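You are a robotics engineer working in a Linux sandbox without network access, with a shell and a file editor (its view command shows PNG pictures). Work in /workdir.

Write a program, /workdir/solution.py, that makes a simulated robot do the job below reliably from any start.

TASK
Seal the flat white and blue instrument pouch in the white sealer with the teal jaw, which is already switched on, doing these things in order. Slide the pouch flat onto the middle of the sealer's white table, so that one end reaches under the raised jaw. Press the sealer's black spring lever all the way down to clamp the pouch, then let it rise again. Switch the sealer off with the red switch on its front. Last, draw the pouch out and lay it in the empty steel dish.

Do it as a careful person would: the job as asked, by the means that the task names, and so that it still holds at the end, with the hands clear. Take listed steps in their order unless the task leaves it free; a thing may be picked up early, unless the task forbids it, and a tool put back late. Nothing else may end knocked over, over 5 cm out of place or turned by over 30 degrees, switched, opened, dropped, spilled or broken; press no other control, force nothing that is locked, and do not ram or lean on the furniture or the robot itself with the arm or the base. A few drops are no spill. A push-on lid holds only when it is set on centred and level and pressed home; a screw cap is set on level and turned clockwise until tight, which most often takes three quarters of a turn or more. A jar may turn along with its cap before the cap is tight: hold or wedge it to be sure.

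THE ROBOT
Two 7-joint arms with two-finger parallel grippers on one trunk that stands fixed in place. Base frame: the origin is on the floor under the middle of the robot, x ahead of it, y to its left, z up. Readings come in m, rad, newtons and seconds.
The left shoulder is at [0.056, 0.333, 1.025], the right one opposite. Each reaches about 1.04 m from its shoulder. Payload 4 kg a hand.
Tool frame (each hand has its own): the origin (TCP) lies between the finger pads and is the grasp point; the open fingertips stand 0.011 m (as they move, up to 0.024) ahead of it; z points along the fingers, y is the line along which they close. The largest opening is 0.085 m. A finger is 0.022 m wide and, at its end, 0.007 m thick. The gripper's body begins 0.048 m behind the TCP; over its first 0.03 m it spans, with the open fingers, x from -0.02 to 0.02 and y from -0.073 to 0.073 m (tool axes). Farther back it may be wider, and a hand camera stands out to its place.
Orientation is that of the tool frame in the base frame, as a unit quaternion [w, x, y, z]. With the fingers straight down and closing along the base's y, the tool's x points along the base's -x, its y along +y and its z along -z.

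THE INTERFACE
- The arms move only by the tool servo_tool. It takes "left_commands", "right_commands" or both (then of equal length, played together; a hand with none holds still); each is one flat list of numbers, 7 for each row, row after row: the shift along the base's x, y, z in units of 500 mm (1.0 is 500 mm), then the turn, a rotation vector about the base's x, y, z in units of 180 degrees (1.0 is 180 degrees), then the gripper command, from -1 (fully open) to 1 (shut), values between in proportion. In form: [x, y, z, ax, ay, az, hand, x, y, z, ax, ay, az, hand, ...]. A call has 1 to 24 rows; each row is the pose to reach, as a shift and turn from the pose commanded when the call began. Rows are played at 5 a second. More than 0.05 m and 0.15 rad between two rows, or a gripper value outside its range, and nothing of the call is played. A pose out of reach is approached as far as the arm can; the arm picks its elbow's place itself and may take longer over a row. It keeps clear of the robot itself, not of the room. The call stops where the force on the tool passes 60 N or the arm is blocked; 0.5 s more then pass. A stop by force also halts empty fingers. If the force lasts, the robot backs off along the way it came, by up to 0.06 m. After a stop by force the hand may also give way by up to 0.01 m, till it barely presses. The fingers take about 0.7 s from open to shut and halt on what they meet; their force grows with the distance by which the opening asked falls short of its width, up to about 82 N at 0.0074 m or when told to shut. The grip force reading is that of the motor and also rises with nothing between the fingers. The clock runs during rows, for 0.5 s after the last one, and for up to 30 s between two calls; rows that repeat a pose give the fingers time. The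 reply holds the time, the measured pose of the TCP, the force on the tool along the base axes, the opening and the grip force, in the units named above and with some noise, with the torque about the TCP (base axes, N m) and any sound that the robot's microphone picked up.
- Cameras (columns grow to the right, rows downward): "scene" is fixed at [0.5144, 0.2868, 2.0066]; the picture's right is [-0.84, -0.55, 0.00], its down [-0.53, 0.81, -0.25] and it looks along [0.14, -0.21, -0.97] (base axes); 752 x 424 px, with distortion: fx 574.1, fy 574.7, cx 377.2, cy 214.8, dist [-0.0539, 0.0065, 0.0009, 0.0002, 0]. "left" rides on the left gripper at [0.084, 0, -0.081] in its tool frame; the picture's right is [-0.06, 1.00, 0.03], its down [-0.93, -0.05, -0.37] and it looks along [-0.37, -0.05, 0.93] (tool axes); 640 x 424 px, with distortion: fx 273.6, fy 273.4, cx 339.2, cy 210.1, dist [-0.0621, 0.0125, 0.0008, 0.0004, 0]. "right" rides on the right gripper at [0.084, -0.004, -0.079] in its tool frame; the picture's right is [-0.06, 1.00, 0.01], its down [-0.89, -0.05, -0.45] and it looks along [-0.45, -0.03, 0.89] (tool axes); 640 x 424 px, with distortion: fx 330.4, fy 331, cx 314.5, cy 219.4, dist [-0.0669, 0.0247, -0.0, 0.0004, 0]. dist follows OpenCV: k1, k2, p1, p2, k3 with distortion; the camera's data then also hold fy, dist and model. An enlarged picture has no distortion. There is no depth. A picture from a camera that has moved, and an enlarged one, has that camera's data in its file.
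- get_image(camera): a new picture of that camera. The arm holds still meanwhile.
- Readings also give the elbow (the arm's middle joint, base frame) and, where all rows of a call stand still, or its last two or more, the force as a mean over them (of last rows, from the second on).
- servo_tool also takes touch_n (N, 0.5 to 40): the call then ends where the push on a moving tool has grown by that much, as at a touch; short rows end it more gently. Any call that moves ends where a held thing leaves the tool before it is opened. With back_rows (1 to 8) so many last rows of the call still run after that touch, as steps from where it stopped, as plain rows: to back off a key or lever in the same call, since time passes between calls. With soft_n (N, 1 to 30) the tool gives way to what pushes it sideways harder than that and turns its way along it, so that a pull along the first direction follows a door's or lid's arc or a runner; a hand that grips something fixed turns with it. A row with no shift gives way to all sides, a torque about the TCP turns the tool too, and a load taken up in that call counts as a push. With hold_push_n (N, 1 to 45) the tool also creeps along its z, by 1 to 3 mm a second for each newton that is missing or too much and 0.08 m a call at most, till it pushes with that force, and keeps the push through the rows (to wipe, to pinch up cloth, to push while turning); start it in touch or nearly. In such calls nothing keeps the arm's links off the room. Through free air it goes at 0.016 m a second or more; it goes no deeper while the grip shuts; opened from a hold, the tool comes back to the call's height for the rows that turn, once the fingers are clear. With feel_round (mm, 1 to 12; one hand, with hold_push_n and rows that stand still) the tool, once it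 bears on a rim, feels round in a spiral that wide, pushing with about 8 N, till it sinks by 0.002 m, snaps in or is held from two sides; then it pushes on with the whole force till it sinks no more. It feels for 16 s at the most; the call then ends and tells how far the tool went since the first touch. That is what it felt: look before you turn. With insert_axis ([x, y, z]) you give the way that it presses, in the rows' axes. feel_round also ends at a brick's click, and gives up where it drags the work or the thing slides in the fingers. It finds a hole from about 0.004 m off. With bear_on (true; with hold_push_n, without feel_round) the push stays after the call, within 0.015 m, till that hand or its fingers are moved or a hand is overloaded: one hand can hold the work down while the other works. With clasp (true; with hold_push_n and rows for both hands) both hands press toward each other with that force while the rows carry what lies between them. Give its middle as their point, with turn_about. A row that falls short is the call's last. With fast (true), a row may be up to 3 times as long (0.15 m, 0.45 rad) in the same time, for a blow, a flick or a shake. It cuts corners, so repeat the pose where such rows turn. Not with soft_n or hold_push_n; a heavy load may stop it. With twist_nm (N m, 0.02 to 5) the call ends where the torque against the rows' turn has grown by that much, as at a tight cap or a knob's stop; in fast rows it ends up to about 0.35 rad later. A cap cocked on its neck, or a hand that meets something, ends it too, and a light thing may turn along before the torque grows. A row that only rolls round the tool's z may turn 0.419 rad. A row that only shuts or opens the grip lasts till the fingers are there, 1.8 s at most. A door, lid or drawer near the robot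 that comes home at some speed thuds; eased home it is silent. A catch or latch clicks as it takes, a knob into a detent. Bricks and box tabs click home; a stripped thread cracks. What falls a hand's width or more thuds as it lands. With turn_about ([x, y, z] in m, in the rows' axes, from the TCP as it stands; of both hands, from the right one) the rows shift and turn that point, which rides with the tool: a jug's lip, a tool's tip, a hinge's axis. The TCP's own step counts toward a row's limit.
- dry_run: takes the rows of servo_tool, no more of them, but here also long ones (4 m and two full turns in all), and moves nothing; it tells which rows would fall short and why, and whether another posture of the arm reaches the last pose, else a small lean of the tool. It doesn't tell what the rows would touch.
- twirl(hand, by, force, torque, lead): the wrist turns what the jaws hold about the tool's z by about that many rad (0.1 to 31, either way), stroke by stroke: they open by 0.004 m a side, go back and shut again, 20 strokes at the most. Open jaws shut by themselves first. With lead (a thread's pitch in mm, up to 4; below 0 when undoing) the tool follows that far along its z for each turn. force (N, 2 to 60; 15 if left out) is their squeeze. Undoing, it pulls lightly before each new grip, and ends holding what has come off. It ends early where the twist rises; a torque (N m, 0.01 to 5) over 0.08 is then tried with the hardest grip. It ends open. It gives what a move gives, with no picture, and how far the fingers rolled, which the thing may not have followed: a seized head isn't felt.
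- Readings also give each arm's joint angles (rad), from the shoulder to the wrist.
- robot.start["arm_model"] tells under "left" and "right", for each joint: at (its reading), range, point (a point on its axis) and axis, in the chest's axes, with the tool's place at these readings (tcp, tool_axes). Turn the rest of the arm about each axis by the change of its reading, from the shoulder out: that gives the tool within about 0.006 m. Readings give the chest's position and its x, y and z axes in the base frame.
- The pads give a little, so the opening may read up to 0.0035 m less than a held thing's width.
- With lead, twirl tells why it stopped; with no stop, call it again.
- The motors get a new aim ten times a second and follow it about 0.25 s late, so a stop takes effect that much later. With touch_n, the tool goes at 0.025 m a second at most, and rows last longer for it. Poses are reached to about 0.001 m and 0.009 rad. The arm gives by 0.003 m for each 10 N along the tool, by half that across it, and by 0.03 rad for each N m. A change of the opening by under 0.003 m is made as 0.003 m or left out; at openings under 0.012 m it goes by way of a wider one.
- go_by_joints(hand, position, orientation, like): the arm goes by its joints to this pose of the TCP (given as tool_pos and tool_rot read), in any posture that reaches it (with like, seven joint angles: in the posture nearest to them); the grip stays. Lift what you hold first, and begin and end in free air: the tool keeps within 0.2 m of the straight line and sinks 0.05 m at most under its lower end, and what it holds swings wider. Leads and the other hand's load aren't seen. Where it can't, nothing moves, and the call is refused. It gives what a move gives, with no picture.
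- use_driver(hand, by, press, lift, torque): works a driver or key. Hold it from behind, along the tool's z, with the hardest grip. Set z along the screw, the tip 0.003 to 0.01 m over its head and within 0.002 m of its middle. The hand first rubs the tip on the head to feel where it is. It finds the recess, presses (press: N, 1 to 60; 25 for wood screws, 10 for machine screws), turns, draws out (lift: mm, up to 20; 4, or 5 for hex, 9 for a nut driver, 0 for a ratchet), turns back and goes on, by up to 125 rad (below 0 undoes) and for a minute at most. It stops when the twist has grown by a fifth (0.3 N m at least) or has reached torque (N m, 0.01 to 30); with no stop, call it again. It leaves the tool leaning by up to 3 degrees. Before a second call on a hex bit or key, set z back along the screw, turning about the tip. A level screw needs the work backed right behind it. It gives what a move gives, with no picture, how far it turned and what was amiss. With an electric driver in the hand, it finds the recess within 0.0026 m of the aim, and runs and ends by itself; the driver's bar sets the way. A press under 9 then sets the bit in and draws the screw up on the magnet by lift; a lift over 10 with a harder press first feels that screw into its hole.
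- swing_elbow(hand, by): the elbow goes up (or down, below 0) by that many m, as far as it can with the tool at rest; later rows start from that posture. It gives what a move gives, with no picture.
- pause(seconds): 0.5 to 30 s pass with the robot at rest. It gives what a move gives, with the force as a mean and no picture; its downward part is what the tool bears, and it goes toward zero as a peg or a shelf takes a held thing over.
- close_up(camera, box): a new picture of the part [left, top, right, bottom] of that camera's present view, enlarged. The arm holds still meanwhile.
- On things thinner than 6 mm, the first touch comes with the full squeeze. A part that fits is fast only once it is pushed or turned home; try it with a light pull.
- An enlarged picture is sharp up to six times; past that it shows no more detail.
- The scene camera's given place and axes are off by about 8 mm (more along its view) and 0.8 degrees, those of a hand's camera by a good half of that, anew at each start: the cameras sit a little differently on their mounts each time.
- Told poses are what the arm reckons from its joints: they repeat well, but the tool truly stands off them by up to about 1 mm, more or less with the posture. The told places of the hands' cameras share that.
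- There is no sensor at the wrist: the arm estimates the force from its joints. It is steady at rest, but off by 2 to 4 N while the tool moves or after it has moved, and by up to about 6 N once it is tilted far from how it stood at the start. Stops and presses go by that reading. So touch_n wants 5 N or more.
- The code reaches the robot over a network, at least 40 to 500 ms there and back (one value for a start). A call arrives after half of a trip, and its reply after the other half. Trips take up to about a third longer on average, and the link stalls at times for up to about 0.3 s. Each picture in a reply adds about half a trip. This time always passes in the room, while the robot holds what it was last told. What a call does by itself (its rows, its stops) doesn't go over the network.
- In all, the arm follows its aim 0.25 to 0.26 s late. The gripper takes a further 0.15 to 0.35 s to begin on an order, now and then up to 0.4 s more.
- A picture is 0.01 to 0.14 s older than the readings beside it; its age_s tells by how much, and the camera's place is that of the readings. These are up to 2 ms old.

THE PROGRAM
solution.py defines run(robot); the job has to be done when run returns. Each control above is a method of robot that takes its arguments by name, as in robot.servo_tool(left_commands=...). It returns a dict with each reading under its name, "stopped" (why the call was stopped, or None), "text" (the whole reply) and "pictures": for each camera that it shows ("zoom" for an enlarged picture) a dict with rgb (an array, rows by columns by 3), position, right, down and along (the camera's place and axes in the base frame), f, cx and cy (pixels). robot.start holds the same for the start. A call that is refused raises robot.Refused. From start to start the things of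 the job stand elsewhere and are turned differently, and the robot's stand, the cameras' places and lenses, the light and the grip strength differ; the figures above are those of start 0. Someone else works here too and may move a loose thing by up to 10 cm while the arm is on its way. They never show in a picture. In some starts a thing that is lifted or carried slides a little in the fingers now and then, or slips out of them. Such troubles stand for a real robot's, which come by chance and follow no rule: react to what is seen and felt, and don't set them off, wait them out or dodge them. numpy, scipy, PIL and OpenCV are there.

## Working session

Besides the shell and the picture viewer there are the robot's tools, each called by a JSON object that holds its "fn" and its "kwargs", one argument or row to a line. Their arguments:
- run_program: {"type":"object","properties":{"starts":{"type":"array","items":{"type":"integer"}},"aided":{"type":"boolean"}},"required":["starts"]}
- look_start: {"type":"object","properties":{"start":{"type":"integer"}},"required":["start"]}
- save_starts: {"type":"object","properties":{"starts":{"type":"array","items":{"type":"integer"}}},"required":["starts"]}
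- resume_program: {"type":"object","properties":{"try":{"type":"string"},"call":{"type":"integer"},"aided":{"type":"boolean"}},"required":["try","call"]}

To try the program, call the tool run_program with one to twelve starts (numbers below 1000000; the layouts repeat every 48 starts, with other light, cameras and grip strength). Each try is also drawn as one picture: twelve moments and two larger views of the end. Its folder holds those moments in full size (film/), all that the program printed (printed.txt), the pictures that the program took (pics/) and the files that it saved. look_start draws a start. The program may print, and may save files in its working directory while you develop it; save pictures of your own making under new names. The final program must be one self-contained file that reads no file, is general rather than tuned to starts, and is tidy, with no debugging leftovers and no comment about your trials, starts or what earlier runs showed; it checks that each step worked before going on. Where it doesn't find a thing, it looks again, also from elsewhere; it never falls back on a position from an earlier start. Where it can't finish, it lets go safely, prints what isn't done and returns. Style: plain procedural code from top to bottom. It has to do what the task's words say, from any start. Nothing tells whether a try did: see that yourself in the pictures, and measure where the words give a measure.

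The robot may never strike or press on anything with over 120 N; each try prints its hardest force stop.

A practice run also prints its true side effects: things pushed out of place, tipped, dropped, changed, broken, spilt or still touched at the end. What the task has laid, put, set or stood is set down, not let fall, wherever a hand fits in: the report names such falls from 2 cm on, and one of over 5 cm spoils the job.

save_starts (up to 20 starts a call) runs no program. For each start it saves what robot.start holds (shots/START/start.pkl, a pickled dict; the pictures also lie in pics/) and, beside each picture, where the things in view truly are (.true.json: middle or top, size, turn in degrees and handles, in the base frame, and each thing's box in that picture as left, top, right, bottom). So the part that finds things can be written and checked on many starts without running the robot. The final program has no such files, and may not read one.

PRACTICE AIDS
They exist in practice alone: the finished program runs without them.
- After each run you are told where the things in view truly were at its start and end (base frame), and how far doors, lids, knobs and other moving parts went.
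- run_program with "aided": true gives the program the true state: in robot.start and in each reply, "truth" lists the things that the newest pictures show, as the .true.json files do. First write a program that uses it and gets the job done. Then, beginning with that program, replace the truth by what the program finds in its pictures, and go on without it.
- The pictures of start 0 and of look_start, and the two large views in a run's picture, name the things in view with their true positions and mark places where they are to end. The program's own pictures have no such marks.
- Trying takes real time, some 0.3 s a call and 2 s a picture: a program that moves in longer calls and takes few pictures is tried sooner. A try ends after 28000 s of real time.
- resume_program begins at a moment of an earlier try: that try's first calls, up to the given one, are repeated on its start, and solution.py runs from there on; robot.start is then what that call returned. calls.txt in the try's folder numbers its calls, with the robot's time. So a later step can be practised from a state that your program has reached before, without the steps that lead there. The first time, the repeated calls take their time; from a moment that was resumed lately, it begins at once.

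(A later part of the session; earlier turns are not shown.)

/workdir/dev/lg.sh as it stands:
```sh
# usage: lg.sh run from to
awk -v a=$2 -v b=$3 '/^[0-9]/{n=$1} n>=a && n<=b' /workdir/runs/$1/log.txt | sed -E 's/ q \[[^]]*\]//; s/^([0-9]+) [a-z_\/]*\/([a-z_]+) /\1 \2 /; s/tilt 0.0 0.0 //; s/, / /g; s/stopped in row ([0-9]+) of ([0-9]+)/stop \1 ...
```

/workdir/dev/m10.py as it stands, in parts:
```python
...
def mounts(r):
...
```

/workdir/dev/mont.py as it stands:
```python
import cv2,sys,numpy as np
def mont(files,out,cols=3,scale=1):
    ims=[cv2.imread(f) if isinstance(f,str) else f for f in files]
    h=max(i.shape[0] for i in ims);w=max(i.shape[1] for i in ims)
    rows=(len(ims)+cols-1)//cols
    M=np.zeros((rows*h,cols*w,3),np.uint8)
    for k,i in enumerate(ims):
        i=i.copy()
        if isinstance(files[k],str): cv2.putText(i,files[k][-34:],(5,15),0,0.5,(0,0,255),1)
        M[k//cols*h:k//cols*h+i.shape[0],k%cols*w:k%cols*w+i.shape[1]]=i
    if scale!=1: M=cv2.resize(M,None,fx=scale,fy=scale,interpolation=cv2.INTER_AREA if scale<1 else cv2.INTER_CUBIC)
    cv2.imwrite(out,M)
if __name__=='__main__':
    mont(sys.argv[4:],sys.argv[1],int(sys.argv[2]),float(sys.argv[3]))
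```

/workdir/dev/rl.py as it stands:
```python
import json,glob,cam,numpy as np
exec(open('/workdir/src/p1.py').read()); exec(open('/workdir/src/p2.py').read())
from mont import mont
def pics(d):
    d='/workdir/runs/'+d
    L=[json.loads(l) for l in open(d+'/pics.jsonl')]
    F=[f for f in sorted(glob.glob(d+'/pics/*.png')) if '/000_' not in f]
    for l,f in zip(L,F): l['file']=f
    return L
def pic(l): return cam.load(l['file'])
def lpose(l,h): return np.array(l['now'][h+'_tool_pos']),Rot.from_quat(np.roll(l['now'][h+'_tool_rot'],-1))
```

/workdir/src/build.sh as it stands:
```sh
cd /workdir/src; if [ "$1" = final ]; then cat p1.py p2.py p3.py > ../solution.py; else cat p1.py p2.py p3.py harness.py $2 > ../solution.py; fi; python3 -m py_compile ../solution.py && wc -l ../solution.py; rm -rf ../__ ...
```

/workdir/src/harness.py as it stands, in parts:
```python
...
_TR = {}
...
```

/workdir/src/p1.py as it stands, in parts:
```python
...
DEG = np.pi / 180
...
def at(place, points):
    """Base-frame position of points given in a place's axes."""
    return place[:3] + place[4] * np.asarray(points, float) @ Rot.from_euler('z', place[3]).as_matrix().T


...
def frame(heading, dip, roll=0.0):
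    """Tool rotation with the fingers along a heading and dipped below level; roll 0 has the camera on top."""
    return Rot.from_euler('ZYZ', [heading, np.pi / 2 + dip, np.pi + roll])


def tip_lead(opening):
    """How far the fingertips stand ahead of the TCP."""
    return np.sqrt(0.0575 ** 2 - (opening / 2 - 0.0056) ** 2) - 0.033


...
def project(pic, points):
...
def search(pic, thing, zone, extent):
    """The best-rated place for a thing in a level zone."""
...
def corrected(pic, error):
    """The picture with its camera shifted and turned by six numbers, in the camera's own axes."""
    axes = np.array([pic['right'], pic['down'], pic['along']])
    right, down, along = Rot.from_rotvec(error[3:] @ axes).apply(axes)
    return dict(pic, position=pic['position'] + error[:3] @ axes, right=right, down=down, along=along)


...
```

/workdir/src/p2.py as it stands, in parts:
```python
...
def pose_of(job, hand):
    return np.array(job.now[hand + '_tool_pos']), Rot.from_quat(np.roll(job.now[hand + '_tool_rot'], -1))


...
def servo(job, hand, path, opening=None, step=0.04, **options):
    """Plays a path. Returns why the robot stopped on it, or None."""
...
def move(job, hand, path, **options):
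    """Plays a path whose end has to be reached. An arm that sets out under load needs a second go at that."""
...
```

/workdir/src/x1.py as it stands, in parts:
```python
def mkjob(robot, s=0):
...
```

{"fn": "run_program", "kwargs": {
  "starts": [1,2,4,5,7,31],
  "aided": true
}}

```text
start 1: the program ran to its end; ended at 339 s after 198 calls; force stops 0; side effects: none; picture: runs/020_start1/film.png
truly, at the start (base frame, m): instrument pouch middle [0.619, 0.289, 0.866], turned 104.0 degrees; sealer table top [0.84, 0.122, 0.911], turned -92.0 degrees; sealer lever middle [0.901, 0.12, 0.987], turned to -0.0 degrees (shut 0.0, open 28.0); pouch sealer power switch middle [0.728, 0.051, 0.89], turned to 12.0 degrees (shut -12.0, open 12.0); instrument dish middle [0.534, -0.153, 0.869], turned -72.0 degrees; autoclave start button middle [0.636, 0.481, 1.031], slid to -0.0 (shut 0.0, open 0.003); autoclave power switch middle [0.637, 0.531, 1.031], turned to -12.0 degrees (shut -12.0, open 12.0); autoclave vent valve middle [0.63, 0.506, 0.946], turned to 0.0 degrees (shut 0.0, open 90.0)
truly, at the end (base frame, m): instrument pouch middle [0.533, -0.156, 0.87], turned 18.0 degrees; sealer table top [0.845, 0.12, 0.911], turned -90.0 degrees; sealer lever middle [0.906, 0.12, 0.987], turned to -0.0 degrees (shut 0.0, open 28.0); pouch sealer power switch middle [0.736, 0.046, 0.889], turned to -12.0 degrees (shut -12.0, open 12.0); instrument dish middle [0.534, -0.154, 0.869], turned -72.0 degrees; autoclave start button middle [0.636, 0.481, 1.031], slid to -0.0 (shut 0.0, open 0.003); autoclave power switch middle [0.637, 0.531, 1.031], turned to -12.0 degrees (shut -12.0, open 12.0); autoclave vent valve middle [0.63, 0.506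, 0.946], turned to 0.0 degrees (shut 0.0, open 90.0); sponge middle [0.64, -0.426, 0.878]
truly, parts that move: sealer lever turns from 0 (shut) to 28 (open) degrees: -0 at the start, -0 to 27.4 on the way, -0 at the end; pouch sealer power switch turns from -12 (shut) to 12 (open) degrees: 12 at the start, -12 to 12 on the way, -12 at the end; autoclave start button slides from 0 (shut) to 3 (open) mm: -0 at the start, -0 to -0 on the way, -0 at the end; autoclave power switch turns from -12 (shut) to 12 (open) degrees: -12 at the start, -12 to -12 on the way, -12 at the end; autoclave vent valve turns from 0 (shut) to 90 (open) degrees: 0 at the start, 0 to 0 on the way, 0 at the end; ultrasonic bath lid turns from 0 (shut) to 100 (open) degrees: -0 at the start, -0 to -0 on the way, -0 at the end; ultrasonic bath start button slides from 0 (shut) to 3 (open) mm: -0 at the start, -0 to -0 on the way, -0 at the end; cleaning drawer slides from 0 (shut) to 450 (open) mm: 0 at the start, 0 to 0 on the way, 0 at the end
lever 13 24.2 28.3 thud 
lever 18 28.3 28.3 None 
rocker 0.0011 [-0.0125  0.0235] 1.8477844
rocker 0.0012 [-0.012   0.0235] 1.8558313
rocker -0.002 [-0.004   0.0295] 1.8368223
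rocker -0.0037 [0.0075 0.03  ] 1.7163486
sides [8. 4. 6. 6.] [-2.  2.] 0.82

start 2: the program ran to its end; ended at 276 s after 170 calls; force stops 0; side effects: none; picture: runs/020_start2/film.png
truly, at the start (base frame, m): instrument pouch middle [0.564, 0.156, 0.864], turned -80.0 degrees; sealer table top [0.846, 0.212, 0.909], turned -90.0 degrees; sealer lever middle [0.907, 0.212, 0.984], turned to -0.0 degrees (shut 0.0, open 28.0); pouch sealer power switch middle [0.738, 0.136, 0.887], turned to 12.0 degrees (shut -12.0, open 12.0); instrument dish middle [0.581, -0.047, 0.867], turned 83.0 degrees
truly, at the end (base frame, m): instrument pouch middle [0.574, -0.044, 0.868], turned -7.0 degrees; sealer table top [0.854, 0.21, 0.909], turned -88.0 degrees; sealer lever middle [0.915, 0.212, 0.984], turned to -0.0 degrees (shut 0.0, open 28.0); pouch sealer power switch middle [0.748, 0.131, 0.887], turned to -12.0 degrees (shut -12.0, open 12.0); instrument dish middle [0.582, -0.046, 0.867], turned 83.0 degrees; autoclave vent valve middle [0.634, 0.513, 0.944], turned to 0.0 degrees (shut 0.0, open 90.0); sponge middle [0.675, -0.384, 0.875]
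truly, parts that move: sealer lever turns from 0 (shut) to 28 (open) degrees: -0 at the start, -0 to 27.3 on the way, -0 at the end; pouch sealer power switch turns from -12 (shut) to 12 (open) degrees: 12 at the start, -12 to 12 on the way, -12 at the end; autoclave vent valve turns from 0 (shut) to 90 (open) degrees: 0 at the start, 0 to 0 on the way, 0 at the end; ultrasonic bath lid turns from 0 (shut) to 100 (open) degrees: -0 at the start, -0 to -0 on the way, -0 at the end; ultrasonic bath start button slides from 0 (shut) to 3 (open) mm: -0 at the start, -0 to -0 on the way, -0 at the end; glove drawer slides from 0 (shut) to 450 (open) mm: 0 at the start, 0 to 0 on the way, 0 at the end; cleaning drawer slides from 0 (shut) to 450 (open) mm: 0 at the start, 0 to 0 on the way, 0 at the end; autoclave start button slides from 0 (shut) to 3 (open) mm: -0 at the start, -0 to -0 on the way, -0 at the end
seal_pouch: the pouch is not where it was
lever 15 24.5 27.7 thud 
lever 20 27.7 27.9 None 
rocker -0.0009 [-0.0115  0.023 ] 1.5865606
rocker -0.0008 [-0.0115  0.023 ] 1.5970805
rocker -0.0031 [-0.004  0.028] 1.6220062
rocker -0.0054 [0.009 0.031] 1.4802604
sides [6. 1. 3. 3.] [-1.  8.] 0.91

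start 4: the program ran to its end; ended at 311 s after 163 calls; force stops 0; side effects: none; picture: runs/020_start4/film.png
truly, at the start (base frame, m): instrument pouch middle [0.586, -0.019, 0.858], turned 74.0 degrees; sealer table top [0.859, 0.172, 0.903], turned -92.0 degrees; sealer lever middle [0.92, 0.17, 0.979], turned to -0.0 degrees (shut 0.0, open 28.0); pouch sealer power switch middle [0.749, 0.1, 0.882], turned to 12.0 degrees (shut -12.0, open 12.0); instrument dish middle [0.617, -0.211, 0.861], turned -104.0 degrees; autoclave start button middle [0.63, 0.523, 1.023], slid to -0.0 (shut 0.0, open 0.003); autoclave power switch middle [0.63, 0.573, 1.023], turned to -12.0 degrees (shut -12.0, open 12.0)
truly, at the end (base frame, m): instrument pouch middle [0.62, -0.203, 0.862], turned 166.0 degrees; sealer table top [0.859, 0.172, 0.903], turned -92.0 degrees; sealer lever middle [0.92, 0.17, 0.979], turned to -0.0 degrees (shut 0.0, open 28.0); pouch sealer power switch middle [0.749, 0.1, 0.881], turned to -12.0 degrees (shut -12.0, open 12.0); instrument dish middle [0.619, -0.205, 0.861], turned -104.0 degrees; autoclave vent valve middle [0.624, 0.548, 0.938], turned to 0.0 degrees (shut 0.0, open 90.0); sponge middle [0.708, -0.405, 0.87]
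truly, parts that move: sealer lever turns from 0 (shut) to 28 (open) degrees: -0 at the start, -0 to 27.4 on the way, -0 at the end; pouch sealer power switch turns from -12 (shut) to 12 (open) degrees: 12 at the start, -12 to 12 on the way, -12 at the end; autoclave start button slides from 0 (shut) to 3 (open) mm: -0 at the start, -0 to -0 on the way, -0 at the end; autoclave power switch turns from -12 (shut) to 12 (open) degrees: -12 at the start, -12 to -12 on the way, -12 at the end; autoclave vent valve turns from 0 (shut) to 90 (open) degrees: 0 at the start, 0 to 0 on the way, 0 at the end; ultrasonic bath lid turns from 0 (shut) to 100 (open) degrees: -0 at the start, -0 to -0 on the way, -0 at the end; ultrasonic bath start button slides from 0 (shut) to 3 (open) mm: -0 at the start, -0 to -0 on the way, -0 at the end; glove drawer slides from 0 (shut) to 450 (open) mm: 0 at the start, 0 to 0 on the way, 0 at the end
lever 27 22.7 28.0 thud 
lever 32 28.0 20.1 None stopped in row 10 (left hand): the arm was blocked
rocker -0.0005 [-0.0105  0.0265] 1.9939544
rocker -0.0006 [-0.011  0.026] 1.9893079
rocker -0.0005 [-0.0015  0.023 ] 1.8446113
sides [9. 6. 8. 7.] [-1. -1.] 0.89

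start 5: the program ran to its end; ended at 255 s after 150 calls; force stops 0; side effects: none; picture: runs/020_start5/film.png
truly, at the start (base frame, m): instrument pouch middle [0.564, 0.137, 0.869], turned -92.0 degrees; sealer table top [0.823, 0.138, 0.914], turned -76.0 degrees; sealer lever middle [0.882, 0.153, 0.99], turned to -0.0 degrees (shut 0.0, open 28.0); pouch sealer power switch middle [0.736, 0.038, 0.893], turned to 12.0 degrees (shut -12.0, open 12.0); instrument dish middle [0.568, -0.107, 0.872], turned 18.0 degrees; autoclave start button middle [0.553, 0.489, 1.034], slid to -0.0 (shut 0.0, open 0.003); autoclave power switch middle [0.547, 0.539, 1.034], turned to -12.0 degrees (shut -12.0, open 12.0)
truly, at the end (base frame, m): instrument pouch middle [0.571, -0.11, 0.873], turned -72.0 degrees; sealer table top [0.826, 0.137, 0.914], turned -75.0 degrees; sealer lever middle [0.885, 0.153, 0.99], turned to -0.0 degrees (shut 0.0, open 28.0); pouch sealer power switch middle [0.741, 0.036, 0.892], turned to -12.0 degrees (shut -12.0, open 12.0); instrument dish middle [0.568, -0.107, 0.872], turned 18.0 degrees; autoclave vent valve middle [0.544, 0.513, 0.949], turned to 0.0 degrees (shut 0.0, open 90.0); sponge middle [0.673, -0.396, 0.881]
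truly, parts that move: sealer lever turns from 0 (shut) to 28 (open) degrees: -0 at the start, -0 to 27.4 on the way, -0 at the end; pouch sealer power switch turns from -12 (shut) to 12 (open) degrees: 12 at the start, -12 to 12 on the way, -12 at the end; autoclave start button slides from 0 (shut) to 3 (open) mm: -0 at the start, -0 to -0 on the way, -0 at the end; autoclave power switch turns from -12 (shut) to 12 (open) degrees: -12 at the start, -12 to -12 on the way, -12 at the end; autoclave vent valve turns from 0 (shut) to 90 (open) degrees: 0 at the start, 0 to 0 on the way, 0 at the end; autoclave door turns from 0 (shut) to 105 (open) degrees: 0 at the start, 0 to 0 on the way, 0 at the end; ultrasonic bath lid turns from 0 (shut) to 100 (open) degrees: -0 at the start, -0 to -0 on the way, -0 at the end; ultrasonic bath start button slides from 0 (shut) to 3 (open) mm: -0 at the start, -0 to -0 on the way, -0 at the end
lever 34 22.1 27.0 None 
lever 39 27.0 28.2 thud 
lever 44 28.2 19.4 None stopped in row 10 (left hand): the arm was blocked
rocker -0.0002 [-0.014   0.0225] 2.053426
rocker 0.0003 [-0.013185  0.023   ] 2.0775082
rocker 0.0007 [-0.013   0.0235] 2.038924
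rocker -0.0033 [0.001 0.025] 1.9432462
sides [3. 7. 5. 5.] [-1. -5.] 0.98

start 7: the program ran to its end; ended at 297 s after 187 calls; force stops 0; side effects: pouch on the floor; pouch was dropped, not set down; sealer bar was not taken as far as it goes; picture: runs/020_start7/film.png
truly, at the start (base frame, m): instrument pouch middle [0.55, 0.195, 0.864], turned -49.0 degrees; sealer table top [0.853, 0.154, 0.909], turned -90.0 degrees; sealer lever middle [0.914, 0.155, 0.985], turned to -0.0 degrees (shut 0.0, open 28.0); pouch sealer power switch middle [0.745, 0.079, 0.888], turned to 12.0 degrees (shut -12.0, open 12.0); instrument dish middle [0.559, -0.093, 0.868], turned 47.0 degrees; autoclave start button middle [0.613, 0.499, 1.03], slid to -0.0 (shut 0.0, open 0.003); autoclave power switch middle [0.612, 0.549, 1.029], turned to -12.0 degrees (shut -12.0, open 12.0); autoclave vent valve middle [0.606, 0.524, 0.945], turned to 0.0 degrees (shut 0.0, open 90.0)
truly, at the end (base frame, m): instrument pouch middle [0.363, -0.038, 0.004], turned 167.0 degrees; sealer table top [0.853, 0.154, 0.909], turned -90.0 degrees; sealer lever middle [0.914, 0.155, 0.985], turned to -0.0 degrees (shut 0.0, open 28.0); pouch sealer power switch middle [0.745, 0.079, 0.888], turned to 12.0 degrees (shut -12.0, open 12.0); instrument dish middle [0.559, -0.093, 0.868], turned 47.0 degrees; autoclave start button middle [0.613, 0.499, 1.03], slid to -0.0 (shut 0.0, open 0.003); autoclave power switch middle [0.612, 0.549, 1.029], turned to -12.0 degrees (shut -12.0, open 12.0); autoclave vent valve middle [0.606, 0.524, 0.945], turned to 0.0 degrees (shut 0.0, open 90.0)
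truly, parts that move: sealer lever turns from 0 (shut) to 28 (open) degrees: -0 at the start, -0 to -0 on the way, -0 at the end; pouch sealer power switch turns from -12 (shut) to 12 (open) degrees: 12 at the start, 12 to 12 on the way, 12 at the end; autoclave start button slides from 0 (shut) to 3 (open) mm: -0 at the start, -0 to -0 on the way, -0 at the end; autoclave power switch turns from -12 (shut) to 12 (open) degrees: -12 at the start, -12 to -12 on the way, -12 at the end; autoclave vent valve turns from 0 (shut) to 90 (open) degrees: 0 at the start, 0 to 0 on the way, 0 at the end; ultrasonic bath lid turns from 0 (shut) to 100 (open) degrees: -0 at the start, -0 to -0 on the way, -0 at the end; ultrasonic bath start button slides from 0 (shut) to 3 (open) mm: -0 at the start, -0 to -0 on the way, -0 at the end; glove drawer slides from 0 (shut) to 450 (open) mm: 0 at the start, 0 to 0 on the way, 0 at the end
seal_pouch: the pouch is not where it was
seal_pouch: the pouch was not found
seal_pouch: the pouch was not found
seal_pouch: the pouch was not found
seal_pouch: the pouch was not found
seal_pouch: the pouch was not found
Not done: sealing the pouch, switching the sealer off, laying the pouch in the dish

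start 31: the program ran to its end; ended at 427 s after 152 calls; force stops 0; side effects: sealer bar was not taken as far as it goes; picture: runs/020_start31/film.png
truly, at the start (base frame, m): instrument pouch middle [0.577, -0.056, 0.859], turned -38.0 degrees; sealer table top [0.815, 0.227, 0.904], turned -101.0 degrees; sealer lever middle [0.875, 0.215, 0.979], turned to -0.0 degrees (shut 0.0, open 28.0); pouch sealer power switch middle [0.694, 0.173, 0.882], turned to 12.0 degrees (shut -12.0, open 12.0); instrument dish middle [0.538, -0.378, 0.862], turned 87.0 degrees; autoclave start button middle [0.597, 0.468, 1.024], slid to -0.0 (shut 0.0, open 0.003)
truly, at the end (base frame, m): instrument pouch middle [0.497, 0.058, 0.859], turned -90.0 degrees; sealer table top [0.815, 0.227, 0.904], turned -101.0 degrees; sealer lever middle [0.875, 0.215, 0.979], turned to -0.0 degrees (shut 0.0, open 28.0); instrument dish middle [0.538, -0.378, 0.862], turned 87.0 degrees; sponge middle [0.663, -0.434, 0.87]; autoclave door middle [0.613, 0.693, 0.995], turned to 0.0 degrees (shut 0.0, open 105.0)
truly, parts that move: sealer lever turns from 0 (shut) to 28 (open) degrees: -0 at the start, -0 to -0 on the way, -0 at the end; pouch sealer power switch turns from -12 (shut) to 12 (open) degrees: 12 at the start, 12 to 12 on the way, 12 at the end; autoclave start button slides from 0 (shut) to 3 (open) mm: -0 at the start, -0 to -0 on the way, -0 at the end; autoclave power switch turns from -12 (shut) to 12 (open) degrees: -12 at the start, -12 to -12 on the way, -12 at the end; autoclave vent valve turns from 0 (shut) to 90 (open) degrees: 0 at the start, 0 to 0 on the way, 0 at the end; autoclave door turns from 0 (shut) to 105 (open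) degrees: 0 at the start, 0 to 0 on the way, 0 at the end; ultrasonic bath lid turns from 0 (shut) to 100 (open) degrees: -0 at the start, -0 to -0 on the way, -0 at the end; ultrasonic bath start button slides from 0 (shut) to 3 (open) mm: -0 at the start, -0 to -0 on the way, -0 at the end
seal_pouch: no arm reaches there
seal_pouch: no arm reaches there
seal_pouch: no arm reaches there
seal_pouch: no arm reaches there
seal_pouch: no arm reaches there
seal_pouch: no arm reaches there
Not done: sealing the pouch, switching the sealer off, laying the pouch in the dish
```

```bash
cd /workdir; grep -E 'EDGE' runs/020_start7/log.txt; n=$(grep -n 'stand_clear' runs/020_start7/log.txt | head -1 | cut -d: -f2 | cut -d' ' -f1); sh dev/lg.sh 020_start7 $((n-16)) $n 150; echo; n=$(grep -n 'stand_clear' runs/020_start2/log.txt | head -1 | cut -d: -f2 | cut -d' ' -f1); sh dev/lg.sh 020_start2 $((n-6)) $n 150
```

```text
   EDGE [0.463 0.05  0.86  0.    1.   ] x@0.1 0.463 contrast 0.30
   EDGE [ 0.421  0.05   0.859 -0.004  1.   ] x@0.1 0.421 contrast 0.19
44 touch l 94.2 [0.5649 0.0608 0.8862] F [-1.0 0.3 1.6] o 0.0331 0.5 stopped in row 9 (left hand): the force on the tool changed by as much as was ask
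 TRUE [0.565 0.061 0.864] 10.0 0 [0.859 0.869] intool [-0. 0. 22.]
45 drag l 97.7 [0.5187 0.0999 0.8838] F [1.7 -1.5 4.9] o 0.0339 2.0 
 TRUE [0.521 0.101 0.864] 0.0 3 [0.857 0.87] intool [-2. 1. 20.]
46 drag l 98.7 [0.5168 0.1028 0.9021] F [-0.3 1.2 -0.3] o 0.0328 0.0 
 TRUE [0.518 0.103 0.864] 0.0 1 [0.859 0.869] intool [-1. 0. 38.]
48 ready_stroke l 101.2 [0.5211 0.0991 0.9553] F [-0.2 1.1 -0.9] o 0.0853 0.1 
 TRUE [0.518 0.103 0.864] 0.0 0 [0.86 0.869] intool [ 4. 4. 91.]
49 look get_image left P [0.518 0.103 0.864] 0.0 0 [0.86 0.869] D [0.559 -0.093 0.868] 47.0
 MEASURE pouch [0.5173 0.1022 0.8591] hd -0.2 sc 1.001 share 1.00 err [-0.7 -0.8 -0.9] -0.2
51 ready_stroke l 103.6 [0.5179 0.1026 0.9554] F [1.3 0.1 -0.1] o 0.0853 0.0 
52 look get_image left P [0.518 0.103 0.864] 0.0 0 [0.86 0.869] D [0.559 -0.093 0.868] 47.0
 MEASURE pouch [0.5172 0.1022 0.8591] hd -0.3 sc 1.002 share 1.00 err [-0.8 -0.8 -0.9] -0.3
53 touch l 107.6 [0.5169 0.1021 0.8992] F [0.0 -0.1 1.1] o 0.0328 0.2 
54 touch l 110.2 [0.5182 0.1029 0.8863] F [0.0 0.5 1.0] o 0.0328 0.4 stopped in row 9 (left hand): the force on the tool changed by as much as was ask
 TRUE [0.518 0.103 0.864] 0.0 0 [0.859 0.869] intool [ 0. 0. 22.]
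55 drag l 113.7 [0.4507 0.0986 0.8771] F [0.9 0.7 0.1] o 0.0328 0.1 thud 
 TRUE [0.363 -0.038 0.004] 257.0 0 [-0.001 0.009] intool [ 92. -144. 871.]
56 drag l 114.9 [0.4514 0.0986 0.8995] F [0.4 1.3 -0.2] o 0.0328 0.1 
 TRUE [0.363 -0.038 0.004] 257.0 0 [0.0 0.009] intool [ 93. -144. 894.]
58 ready_stroke l 117.1 [0.4545 0.1001 0.9555] F [1.2 -0.2 0.2] o 0.0853 0.1 
59 look get_image left P [0.363 -0.038 0.004] 257.0 0 [0.0 0.009] D [0.559 -0.093 0.868] 47.0
 MEASURE pouch [ 0.4359 -0.007 0.8591] hd 95.7 sc 1.002 share 0.06 err [ 72.9 31. 859.1] 18.7
 MEASURE pouch [4.325e-01 3.000e-04 8.651e-01] hd 99.9 sc 1.001 tilt 0.6 7.5 share 0.04 err [ 69.5 38.3 865.1] 22.9
60 park l 119.7 [0.4554 0.1006 1.0502] F [0.5 0.4 -0.9] o 0.0853 0.1 

33 touch l 59.7 [0.5654 0.1567 0.884] F [-1.4 -0.5 2.2] o 0.0328 0.0 stopped in row 10 (left hand): the force on the tool changed by as much as was as
 TRUE [0.609 0.12 0.864] 11.0 0 [0.859 0.868] intool [36. 44. 20.]
34 drag l 62.1 [0.5992 0.1692 0.8839] F [-2.6 -2.2 8.3] o 0.0328 0.7 
 TRUE [0.643 0.132 0.864] 11.0 0 [0.859 0.868] intool [37. 44. 20.]
35 drag l 62.9 [0.5986 0.1706 0.9021] F [-0.9 -0.7 0.5] o 0.0328 0.0 
 TRUE [0.642 0.133 0.864] 11.0 0 [0.859 0.868] intool [36. 45. 38.]
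37 ready_stroke l 64.5 [0.5962 0.1692 0.9567] F [-0.6 -1.2 -0.5] o 0.0852 0.2 
38 look get_image left P [0.642 0.133 0.864] 11.0 0 [0.859 0.868] D [0.581 -0.047 0.867] 83.0
 MEASURE pouch [0.6581 0.1363 0.86 ] hd 188.8 sc 0.988 share 0.33 err [16.1 3.3 1. ] -2.2
 MEASURE pouch [0.6608 0.1366 0.8569] hd 181.8 sc 1.003 tilt -36.5 29.5 share 0.52 err [18.8 3.6 -2.1] -9.2
39 park l 66.2 [0.5963 0.1697 1.0496] F [-0.5 -0.4 0.0] o 0.0852 0.0 
```

```bash
cd /workdir/dev; cat > m12.py <<'EOF'
from m10 import *
ims=[]
for r in ['020_start7','020_start2']:
    M=mounts(r); L=pics(r)
    E=[[float(x) for x in re.search(r'\[(.*?)\]',l).group(1).split()] for l in open(f'/workdir/runs/{r}/log.txt') if 'EDGE' in l]
    l=[l for l in L if l['where']=='survey/look' and l['cam']=='right'][0]; p=corrected(pic(l),M['right']); im=p['rgb'][:,:,::-1].copy()
    for e,c in zip(E,[(0,255,0),(0,0,255)]):
        for q in project(p,at(np.array(e),[[0,y,0] for y in np.arange(-.25,.25,.02)])): cv2.circle(im,tuple(q.astype(int).tolist()),2,c,-1)
    ims.append(im)
    ims.append([l['file'] for l in L if l['n']==(52 if '7' in r else 38)][0])
mont(ims,'/workdir/view/a.png',2)
EOF
python3 m12.py; grep -H EDGE ../runs/020*/log.txt | cut -c9-
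```

```text
020_start1/log.txt:   EDGE [ 0.492  0.05   0.86  -0.022  1.   ] x@0.1 0.493 contrast 0.37
020_start1/log.txt:   EDGE [ 0.497  0.049  0.86  -0.035  1.   ] x@0.1 0.499 contrast 0.26
020_start2/log.txt:   EDGE [ 0.493  0.049  0.86  -0.052  1.   ] x@0.1 0.496 contrast 0.41
020_start2/log.txt:   EDGE [ 0.491  0.049  0.86  -0.052  1.   ] x@0.1 0.494 contrast 0.35
020_start31/log.txt:   EDGE [ 0.46   0.05   0.86  -0.004  1.   ] x@0.1 0.460 contrast 0.44
020_start31/log.txt:   EDGE [ 0.465  0.05   0.854 -0.017  1.   ] x@0.1 0.466 contrast 0.39
020_start4/log.txt:   EDGE [ 0.477  0.05   0.86  -0.048  1.   ] x@0.1 0.480 contrast 0.43
020_start4/log.txt:   EDGE [ 0.489  0.05   0.852 -0.031  1.   ] x@0.1 0.491 contrast 0.35
020_start5/log.txt:   EDGE [0.463 0.052 0.86  0.122 1.   ] x@0.1 0.457 contrast 0.40
020_start5/log.txt:   EDGE [0.474 0.054 0.864 0.113 1.   ] x@0.1 0.469 contrast 0.28
020_start7/log.txt:   EDGE [0.463 0.05  0.86  0.    1.   ] x@0.1 0.463 contrast 0.30
020_start7/log.txt:   EDGE [ 0.421  0.05   0.859 -0.004  1.   ] x@0.1 0.421 contrast 0.19
```

View /workdir/view/a.png

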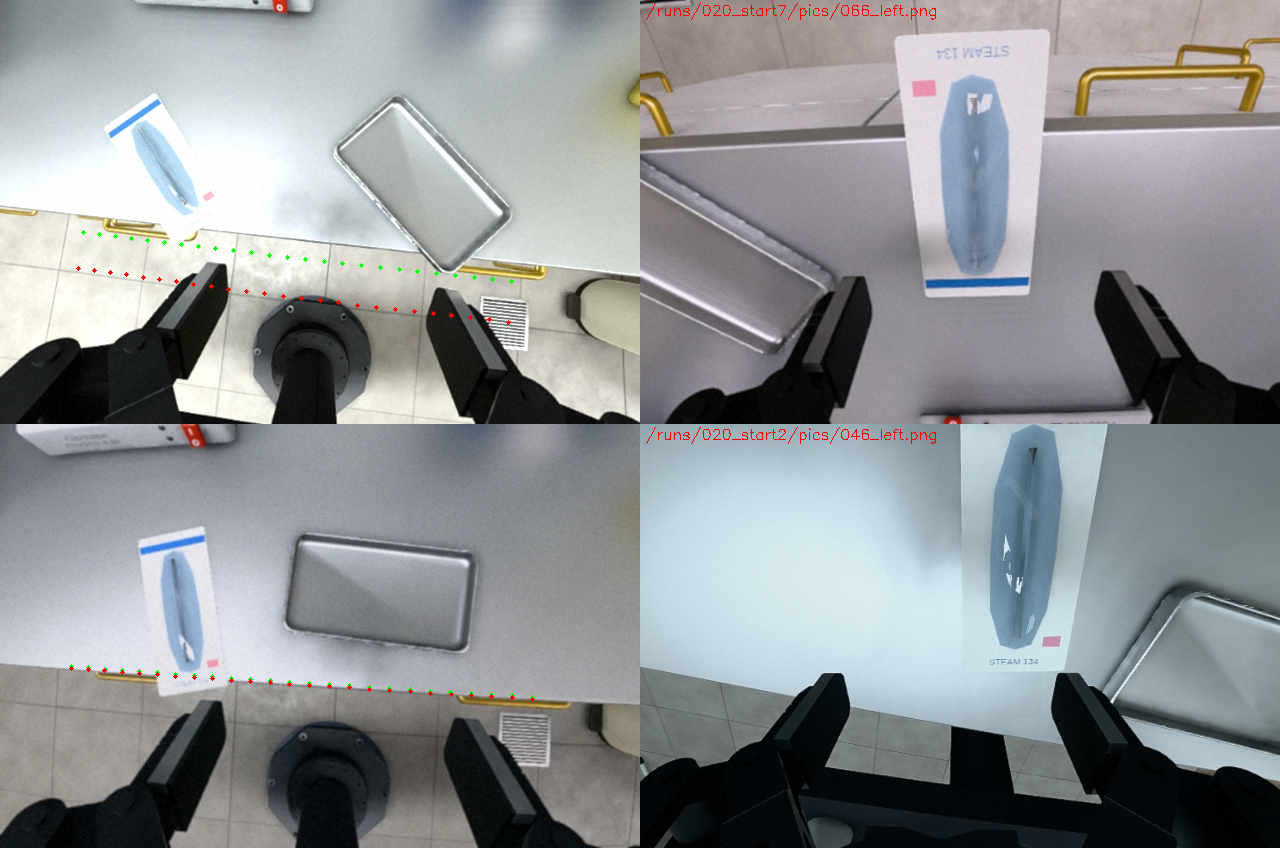

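```bash
cd /workdir; grep -E 'switch_off ser' runs/020_start2/log.txt | sed -E 's/ q \[[^]]*\]//; s/switch_off ser//' | cut -c1-125; grep -E 'switch_off ser.*stopped' runs/020_start[145]/log.txt runs/014_start[036]/log.txt | sed -E 's/ q \[[^]]*\]//; s/switch_off ser//; s/log.txt//' | cut -c6-125; grep -h 'MEASURE sealer' runs/020_start[1245]/log.txt | grep -v 'sc 1.000' | cut -c18-;  grep -E 'transfer' runs/020_start31/log.txt | head -12 | sed -E 's/[a-z_\/]*transfer//' | cut -c1-230; python3 dev/mont.py view/a.png 2 1 $(python3 -c "
import sys; sys.path.insert(0,'dev')
from rl import *
L=[l['file'] for l in pics('020_start2') if 'rocker' in l['where']]; print(L[0],L[-1])")
```

```text
106  l 175.8 [0.6745, 0.21, 0.9901] F [-0.5, -2.9, 1.0] o 0.0 54.8  
109  l 178.7 [0.6951, 0.1356, 0.8939] F [-0.7, -1.7, 0.4] o 0.0 55.9  
110  l 181.8 [0.709, 0.1344, 0.8939] F [-1.8, -1.1, 3.0] o 0.0 58.6  stopped in row 12 (left hand): the force on the tool cha
111  l 182.6 [0.6953, 0.1359, 0.8931] F [-0.3, -2.0, -0.1] o 0.0 55.5  
114  l 185.7 [0.6952, 0.1357, 0.8948] F [0.4, -2.3, 0.7] o 0.0 55.1  
115  l 189.5 [0.7134, 0.1345, 0.8933] F [-3.0, -2.6, 1.9] o 0.0 55.0  stopped in row 16 (left hand): the force on the tool ch
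116  l 190.3 [0.6958, 0.1371, 0.8941] F [-0.1, -1.3, 0.4] o 0.0 55.0  
119  l 193.7 [0.6957, 0.1326, 0.8943] F [-0.9, -2.5, 1.2] o 0.0 55.5  
120  l 198.1 [0.7233, 0.1307, 0.8902] F [-9.7, -3.6, 2.2] o 0.0 55.0 click 
121  l 199.1 [0.6987, 0.1358, 0.8948] F [0.6, -2.2, 0.2] o 0.0 55.6  
122  l 200.1 [0.6952, 0.133, 0.8948] F [-0.1, -1.7, 0.7] o 0.0 55.5  
125  l 203.6 [0.6756, 0.2103, 0.9895] F [0.3, -2.4, 1.0] o 0.0 55.6  
020_start1/:133  l 232.7 [0.7001, 0.0538, 0.8948] F [-3.1, -4.4, 1.2] o 0.0 12.1  stopped in row 11 (left hand): the for
020_start1/:138  l 241.6 [0.7044, 0.0544, 0.8928] F [-2.2, -4.0, -0.2] o 0.0 15.5  stopped in row 16 (left hand): the fo
020_start4/:101  l 190.2 [0.7199, 0.1017, 0.8852] F [-1.8, 0.9, 2.7] o 0.0 29.1  stopped in row 12 (left hand): the forc
020_start4/:106  l 198.8 [0.7239, 0.1013, 0.8842] F [-3.0, 1.4, -0.1] o 0.0 28.8 click stopped in row 17 (left hand): th
020_start5/:94  l 161.1 [0.7087, 0.0315, 0.8977] F [-2.1, 1.1, -0.6] o 0.0 53.1  stopped in row 11 (left hand): the forc
020_start5/:99  l 168.7 [0.7092, 0.0303, 0.898] F [-0.7, 2.5, 0.0] o 0.0 54.2 click stopped in row 15 (left hand): the f
014_start0/:126  l 249.0 [0.7076, 0.2041, 0.8926] F [-0.1, 1.0, 0.6] o 0.0 71.7  stopped in row 13 (left hand): the forc
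014_start0/:131  l 258.7 [0.7115, 0.2032, 0.8899] F [-1.2, 0.1, -0.6] o 0.0 71.7 click stopped in row 19 (left hand): th
014_start3/:108  l 208.9 [0.7312, 0.1471, 0.8976] F [0.4, 0.2, -0.1] o 0.0 11.0 click stopped in row 12 (left hand): the
014_start6/:116  l 213.2 [0.7311, 0.1859, 0.8864] F [-0.2, -2.3, 1.1] o 0.0 56.7 click stopped in row 14 (left hand): th
 [0.8418 0.1212 0.9099] hd -1.7 sc 1.016 tilt 0.0 0.0 share 0.77 err [ 1.8 -0.8 -1.1] 0.3
 [0.8399 0.1233 0.9102] hd -2.0 sc 1.002 tilt 0.0 0.0 share 1.00 err [-0.1  1.3 -0.8] 0.0
 [0.8503 0.1998 0.9097] hd -0.2 sc 0.999 tilt 0.0 0.0 share 0.62 err [  4.3 -12.2   0.7] -0.2
 [0.8449 0.2106 0.91  ] hd -0.2 sc 0.999 tilt 0.0 0.0 share 1.00 err [-1.1 -1.4  1. ] -0.2
 [0.8524 0.1617 0.9098] hd -2.7 sc 0.988 tilt 0.0 0.0 share 0.62 err [ -6.6 -10.3   6.8] -0.7
 [0.8572 0.1727 0.9024] hd -1.6 sc 0.999 tilt 0.0 0.0 share 1.00 err [-1.8  0.7 -0.6] 0.4
 [0.8137 0.1479 0.9097] hd 14.4 sc 1.008 tilt 0.0 0.0 share 0.62 err [-9.3  9.9 -4.3] 0.4
 [0.8227 0.1367 0.9142] hd 14.1 sc 1.001 tilt 0.0 0.0 share 1.00 err [-0.3 -1.3  0.2] 0.1
59 /engage/park ser l 104.3 [0.4998, 0.0588, 1.0492] F [-1.2, 1.6, -0.8] o 0.0849 0.2 q [0.0, 0.8, -1.3, 1.1, 0.8, 1.7, 2.1]  
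60 /engage/park ser l 106.7 [0.3593, 0.3599, 1.1294] F [1.0, -0.4, -1.2] o 0.0849 0.1 q [-1.2, 0.7, -2.0, 1.6, 0.6, 1.8, 2.4]  
60 /engage/by_joints go_by_joints REFUSED it found no way there; nothing moved
61 /engage/by_joints go_ r 117.5 [0.3803, -0.3296, 1.1297] F [-0.1, -0.3, -0.9] o 0.0852 0.0 q [-1.2, 0.5, -1.8, 1.6, -2.7, -1.7, 1.0]  
62 /engage/in_reach DRY right hand would fall short: row 9, 10, 15 (row 9: the arm would meet the other arm; short by 0.054 m and 0.017 rad; no clear posture reaches the last pose from here; it does with the tool turned by [
62 /engage/by_joints go_by_joints REFUSED it found no way there; nothing moved
62 /engage/by_joints go_by_joints REFUSED it found no way there; nothing moved
63 /engage/by_joints go_ r 133.0 [0.3794, -0.3296, 1.1297] F [-2.3, 0.7, -2.5] o 0.0852 0.1 q [-1.1, 0.6, -1.9, 1.6, 0.6, 1.8, 0.8]  
64 /engage/in_reach DRY right hand would fall short: row 9, 10, 11, 15 (row 9: the arm would meet the other arm; short by 0.059 m and 0.017 rad; no clear posture reaches the last pose from here; it does with the tool turned 
71 /engage/park ser l 148.4 [0.4968, 0.0568, 1.0499] F [0.0, 2.2, -0.7] o 0.0849 0.1 q [0.3, 0.5, -0.5, 1.2, 0.2, 1.5, -0.7]  
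72 /engage/park ser l 151.5 [0.3602, 0.36, 1.1306] F [-0.6, 2.4, -1.8] o 0.0849 0.1 q [-0.4, -0.0, -0.2, 1.6, -0.0, 1.6, 0.1]  
73 /engage/by_joints go_ r 167.0 [0.3798, -0.33, 1.1297] F [-0.9, -0.5, -1.6] o 0.0852 0.1 q [1.7, -0.2, 1.4, 1.6, -2.9, -1.6, 1.3]  
```

View /workdir/view/a.png

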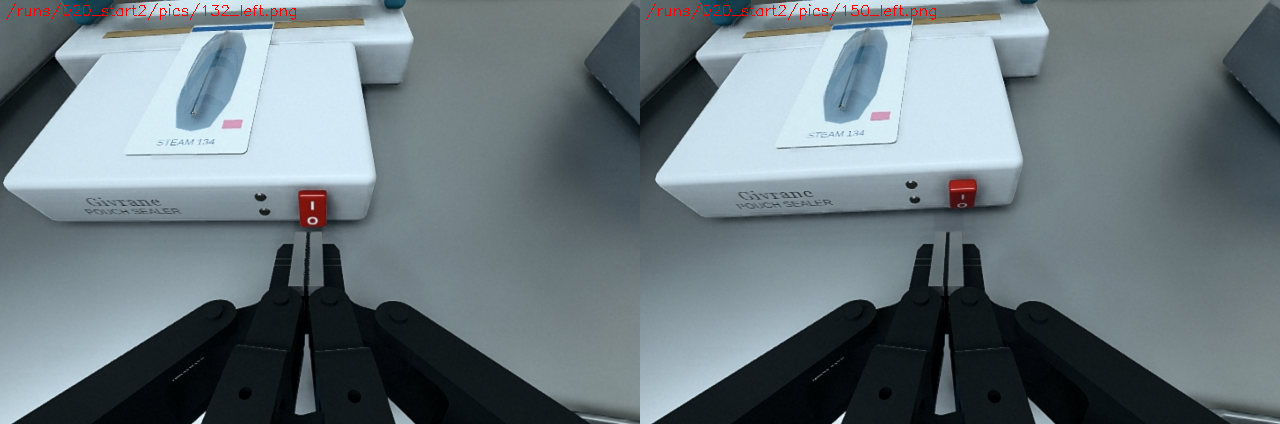

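```bash
cd /workdir; cat src/xb.py > src/x1.py; cat >> src/x1.py <<'EOF'
def _run(robot):
    job = mkjob(robot); h = 'left'
    def S():
        t = _TR['sealer table']; return np.array(t['top'] + [(t['yaw'] + 90) * DEG, 1])
    sw = lambda: _TR['pouch sealer power switch']
    def P(piv, a, u, dip):
        R = frame(piv[3], dip * DEG); return at(piv, [a, 0, u]) - R.apply([0.011, 0, tip_lead(0)]), R
    for z0, slope, dip in [(-.0105, 0, 60), (-.007, 0, 60), (-.0125, 0, 60), (-.009, .5, 60), (-.0145, 0, 60), (-.0145, 0, 70)]:
        piv = np.r_[sw()['pivot'], S()[3:]]
        move(job, h, [P(piv, -.018, z0, dip)] * 2, step=.01); F0 = np.array(job.now['left_ft_force']); out = []
        for a in np.arange(-.006, .018, .002):
            servo(job, h, [P(piv, a, z0, dip)] * 2, step=.004) if a < -.005 else servo(job, h, [(pose_of(job, h)[0] + at(piv, [.002, 0, -.002 * slope]) - piv[:3], pose_of(job, h)[1])] * 2)
            out.append('%.0f/%.0f' % (-(np.array(job.now['left_ft_force']) - F0)[0], sw()['now']) + ('c' if job.now.get('heard') else ''))
            if sw()['now'] < -10: break
        move(job, h, [P(piv, -.02, z0, dip)], step=.01)
        print(z0, slope, dip, *out, 'after', sw()['now'], np.round(np.array(sw()['pivot']) - piv[:3], 3)[0])
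        piv = np.r_[sw()['pivot'], S()[3:]]
        move(job, h, [P(piv, -.018, .0095, 60)], step=.01)
        for d in (.008, .013, .018):
            if sw()['now'] < 10:
                servo(job, h, [P(piv, -.005, .0095, 60), P(piv, d, .013, 60)], step=.003); move(job, h, [P(piv, -.02, .0095, 60)], step=.01)
EOF
sh src/build.sh dev x1.py; grep -E 'transfer' runs/020_start31/log.txt | sed -n '12,22p' | sed -E 's/[a-z_\/]*transfer//; s/F \[.*q/q/' | cut -c1-170
```

```text
1067 ../solution.py
73 /engage/by_joints go_ r 167.0 [0.3798, -0.33, 1.1297] q [1.7, -0.2, 1.4, 1.6, -2.9, -1.6, 1.3]  
74 /engage/in_reach DRY right hand would fall short: row 9, 10, 15 (row 9: the arm would meet the other arm; short by 0.053 m and 0.017 rad; no clear posture reaches the 
75 /engage/by_joints go_ r 175.8 [0.3797, -0.33, 1.1302] q [-1.2, 0.5, -1.8, 1.6, -2.7, -1.7, 1.0]  
76 /engage/in_reach DRY right hand would fall short: row 9, 10, 15 (row 9: the arm would meet the other arm; short by 0.051 m and 0.017 rad; no clear posture reaches the 
77 /engage/by_joints go_ r 189.3 [0.3805, -0.3297, 1.1303] q [-0.1, 0.0, -0.1, 1.6, 0.0, 1.6, 1.6]  
78 /engage/in_reach DRY right hand would fall short: row 9, 10, 15 (row 9: the arm would meet the other arm; short by 0.053 m and 0.017 rad; no clear posture reaches the 
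79 /engage/by_joints go_ r 193.3 [0.3803, -0.3299, 1.1303] q [-0.1, 0.0, -0.1, 1.6, 0.0, 1.6, 1.6]  
80 /engage/in_reach DRY right hand would fall short: row 9, 10, 15 (row 9: the arm would meet the other arm; short by 0.053 m and 0.017 rad; no clear posture reaches the 
81 /engage/by_joints go_ r 198.7 [0.3805, -0.3303, 1.1304] q [-1.1, 0.6, -1.9, 1.5, 0.6, 1.8, 0.8]  
82 /engage/in_reach DRY right hand would fall short: row 9, 10, 15 (row 9: the arm would meet the other arm; short by 0.055 m and 0.017 rad; no clear posture reaches the 
88 /engage/park ser l 206.7 [0.497, 0.0581, 1.048] q [0.3, 0.5, -0.4, 1.2, 0.2, 1.5, -0.7]  
```

{"fn": "resume_program", "kwargs": {
  "try": "020_start5",
  "call": 93,
  "aided": true
}}

```text
start 5: the program ran to its end; ended at 265 s after 84 calls; force stops 0; side effects: none; picture: runs/021_start5/film.png
truly, at the start (base frame, m): instrument pouch middle [0.564, 0.137, 0.869], turned -92.0 degrees; sealer table top [0.823, 0.138, 0.914], turned -76.0 degrees; sealer lever middle [0.882, 0.153, 0.99], turned to -0.0 degrees (shut 0.0, open 28.0); pouch sealer power switch middle [0.736, 0.038, 0.893], turned to 12.0 degrees (shut -12.0, open 12.0); instrument dish middle [0.568, -0.107, 0.872], turned 18.0 degrees; autoclave start button middle [0.553, 0.489, 1.034], slid to -0.0 (shut 0.0, open 0.003); autoclave power switch middle [0.547, 0.539, 1.034], turned to -12.0 degrees (shut -12.0, open 12.0)
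truly, at the end (base frame, m): instrument pouch middle [0.85, 0.129, 0.919], turned -64.0 degrees; sealer table top [0.856, 0.132, 0.914], turned -65.0 degrees; sealer lever middle [0.911, 0.158, 0.99], turned to -0.0 degrees (shut 0.0, open 28.0); pouch sealer power switch middle [0.79, 0.018, 0.893], turned to 12.0 degrees (shut -12.0, open 12.0); instrument dish middle [0.568, -0.107, 0.872], turned 18.0 degrees; pouch sealer middle [0.879, 0.142, 0.914], turned -65.0 degrees; ultrasonic bath middle [0.89, -0.191, 0.929], turned -83.0 degrees; ultrasonic bath lid middle [0.887, -0.192, 1.0], turned to -0.0 degrees (shut 0.0, open 100.0); ultrasonic bath start button middle [0.826, -0.269, 0.898], slid to -0.0 (shut 0.0, open 0.003); glove drawer middle [0.734, -0.23, 0.722], slid to 0.0 (shut 0.0, open 0.45); cleaning drawer middle [0.676, 0.267, 0.722], slid to 0.0 (shut 0.0, open 0.45); pouch sealer cord middle [1.093, 0.013, 0.895]; pouch sealer plug middle [1.11, -0.035, 1.014], turned -83.0 degrees; sponge middle [0.673, -0.396, 0.881]; measuring jug middle [0.962, -0.384, 0.937], turned 7.0 degrees
truly, parts that move: sealer lever turns from 0 (shut) to 28 (open) degrees: -0 at the start, -0 to 25.9 on the way, -0 at the end; pouch sealer power switch turns from -12 (shut) to 12 (open) degrees: 12 at the start, -12 to 12 on the way, 12 at the end; autoclave start button slides from 0 (shut) to 3 (open) mm: -0 at the start, -0 to -0 on the way, -0 at the end; autoclave power switch turns from -12 (shut) to 12 (open) degrees: -12 at the start, -12 to -12 on the way, -12 at the end; autoclave vent valve turns from 0 (shut) to 90 (open) degrees: 0 at the start, 0 to 0 on the way, 0 at the end; autoclave door turns from 0 (shut) to 105 (open) degrees: 0 at the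 start, 0 to 0 on the way, 0 at the end; ultrasonic bath lid turns from 0 (shut) to 100 (open) degrees: -0 at the start, -0 to -0 on the way, -0 at the end; ultrasonic bath start button slides from 0 (shut) to 3 (open) mm: -0 at the start, -0 to -0 on the way, -0 at the end
-0.0105 0 60 3/12 6/11 9/11 5/-12c after -12.0 0.0
-0.007 0 60 0/12 6/12 8/12 11/12 15/11 18/11 17/11 17/11 19/11 18/11 18/11 18/11 after 12.0 0.011
-0.0125 0 60 4/12 6/11 9/11 5/-12c after -12.0 0.0
-0.009 0.5 60 4/12 8/12 12/11 7/-12c after -12.0 0.0
-0.0145 0 60 2/12 7/12 9/11 10/11 13/11 11/11 12/11 13/11 14/11 12/11 12/11 13/11 after 11.9 0.01
-0.0145 0 70 2/12 4/12 6/11 11/11 5/-12c after -12.0 0.0
```

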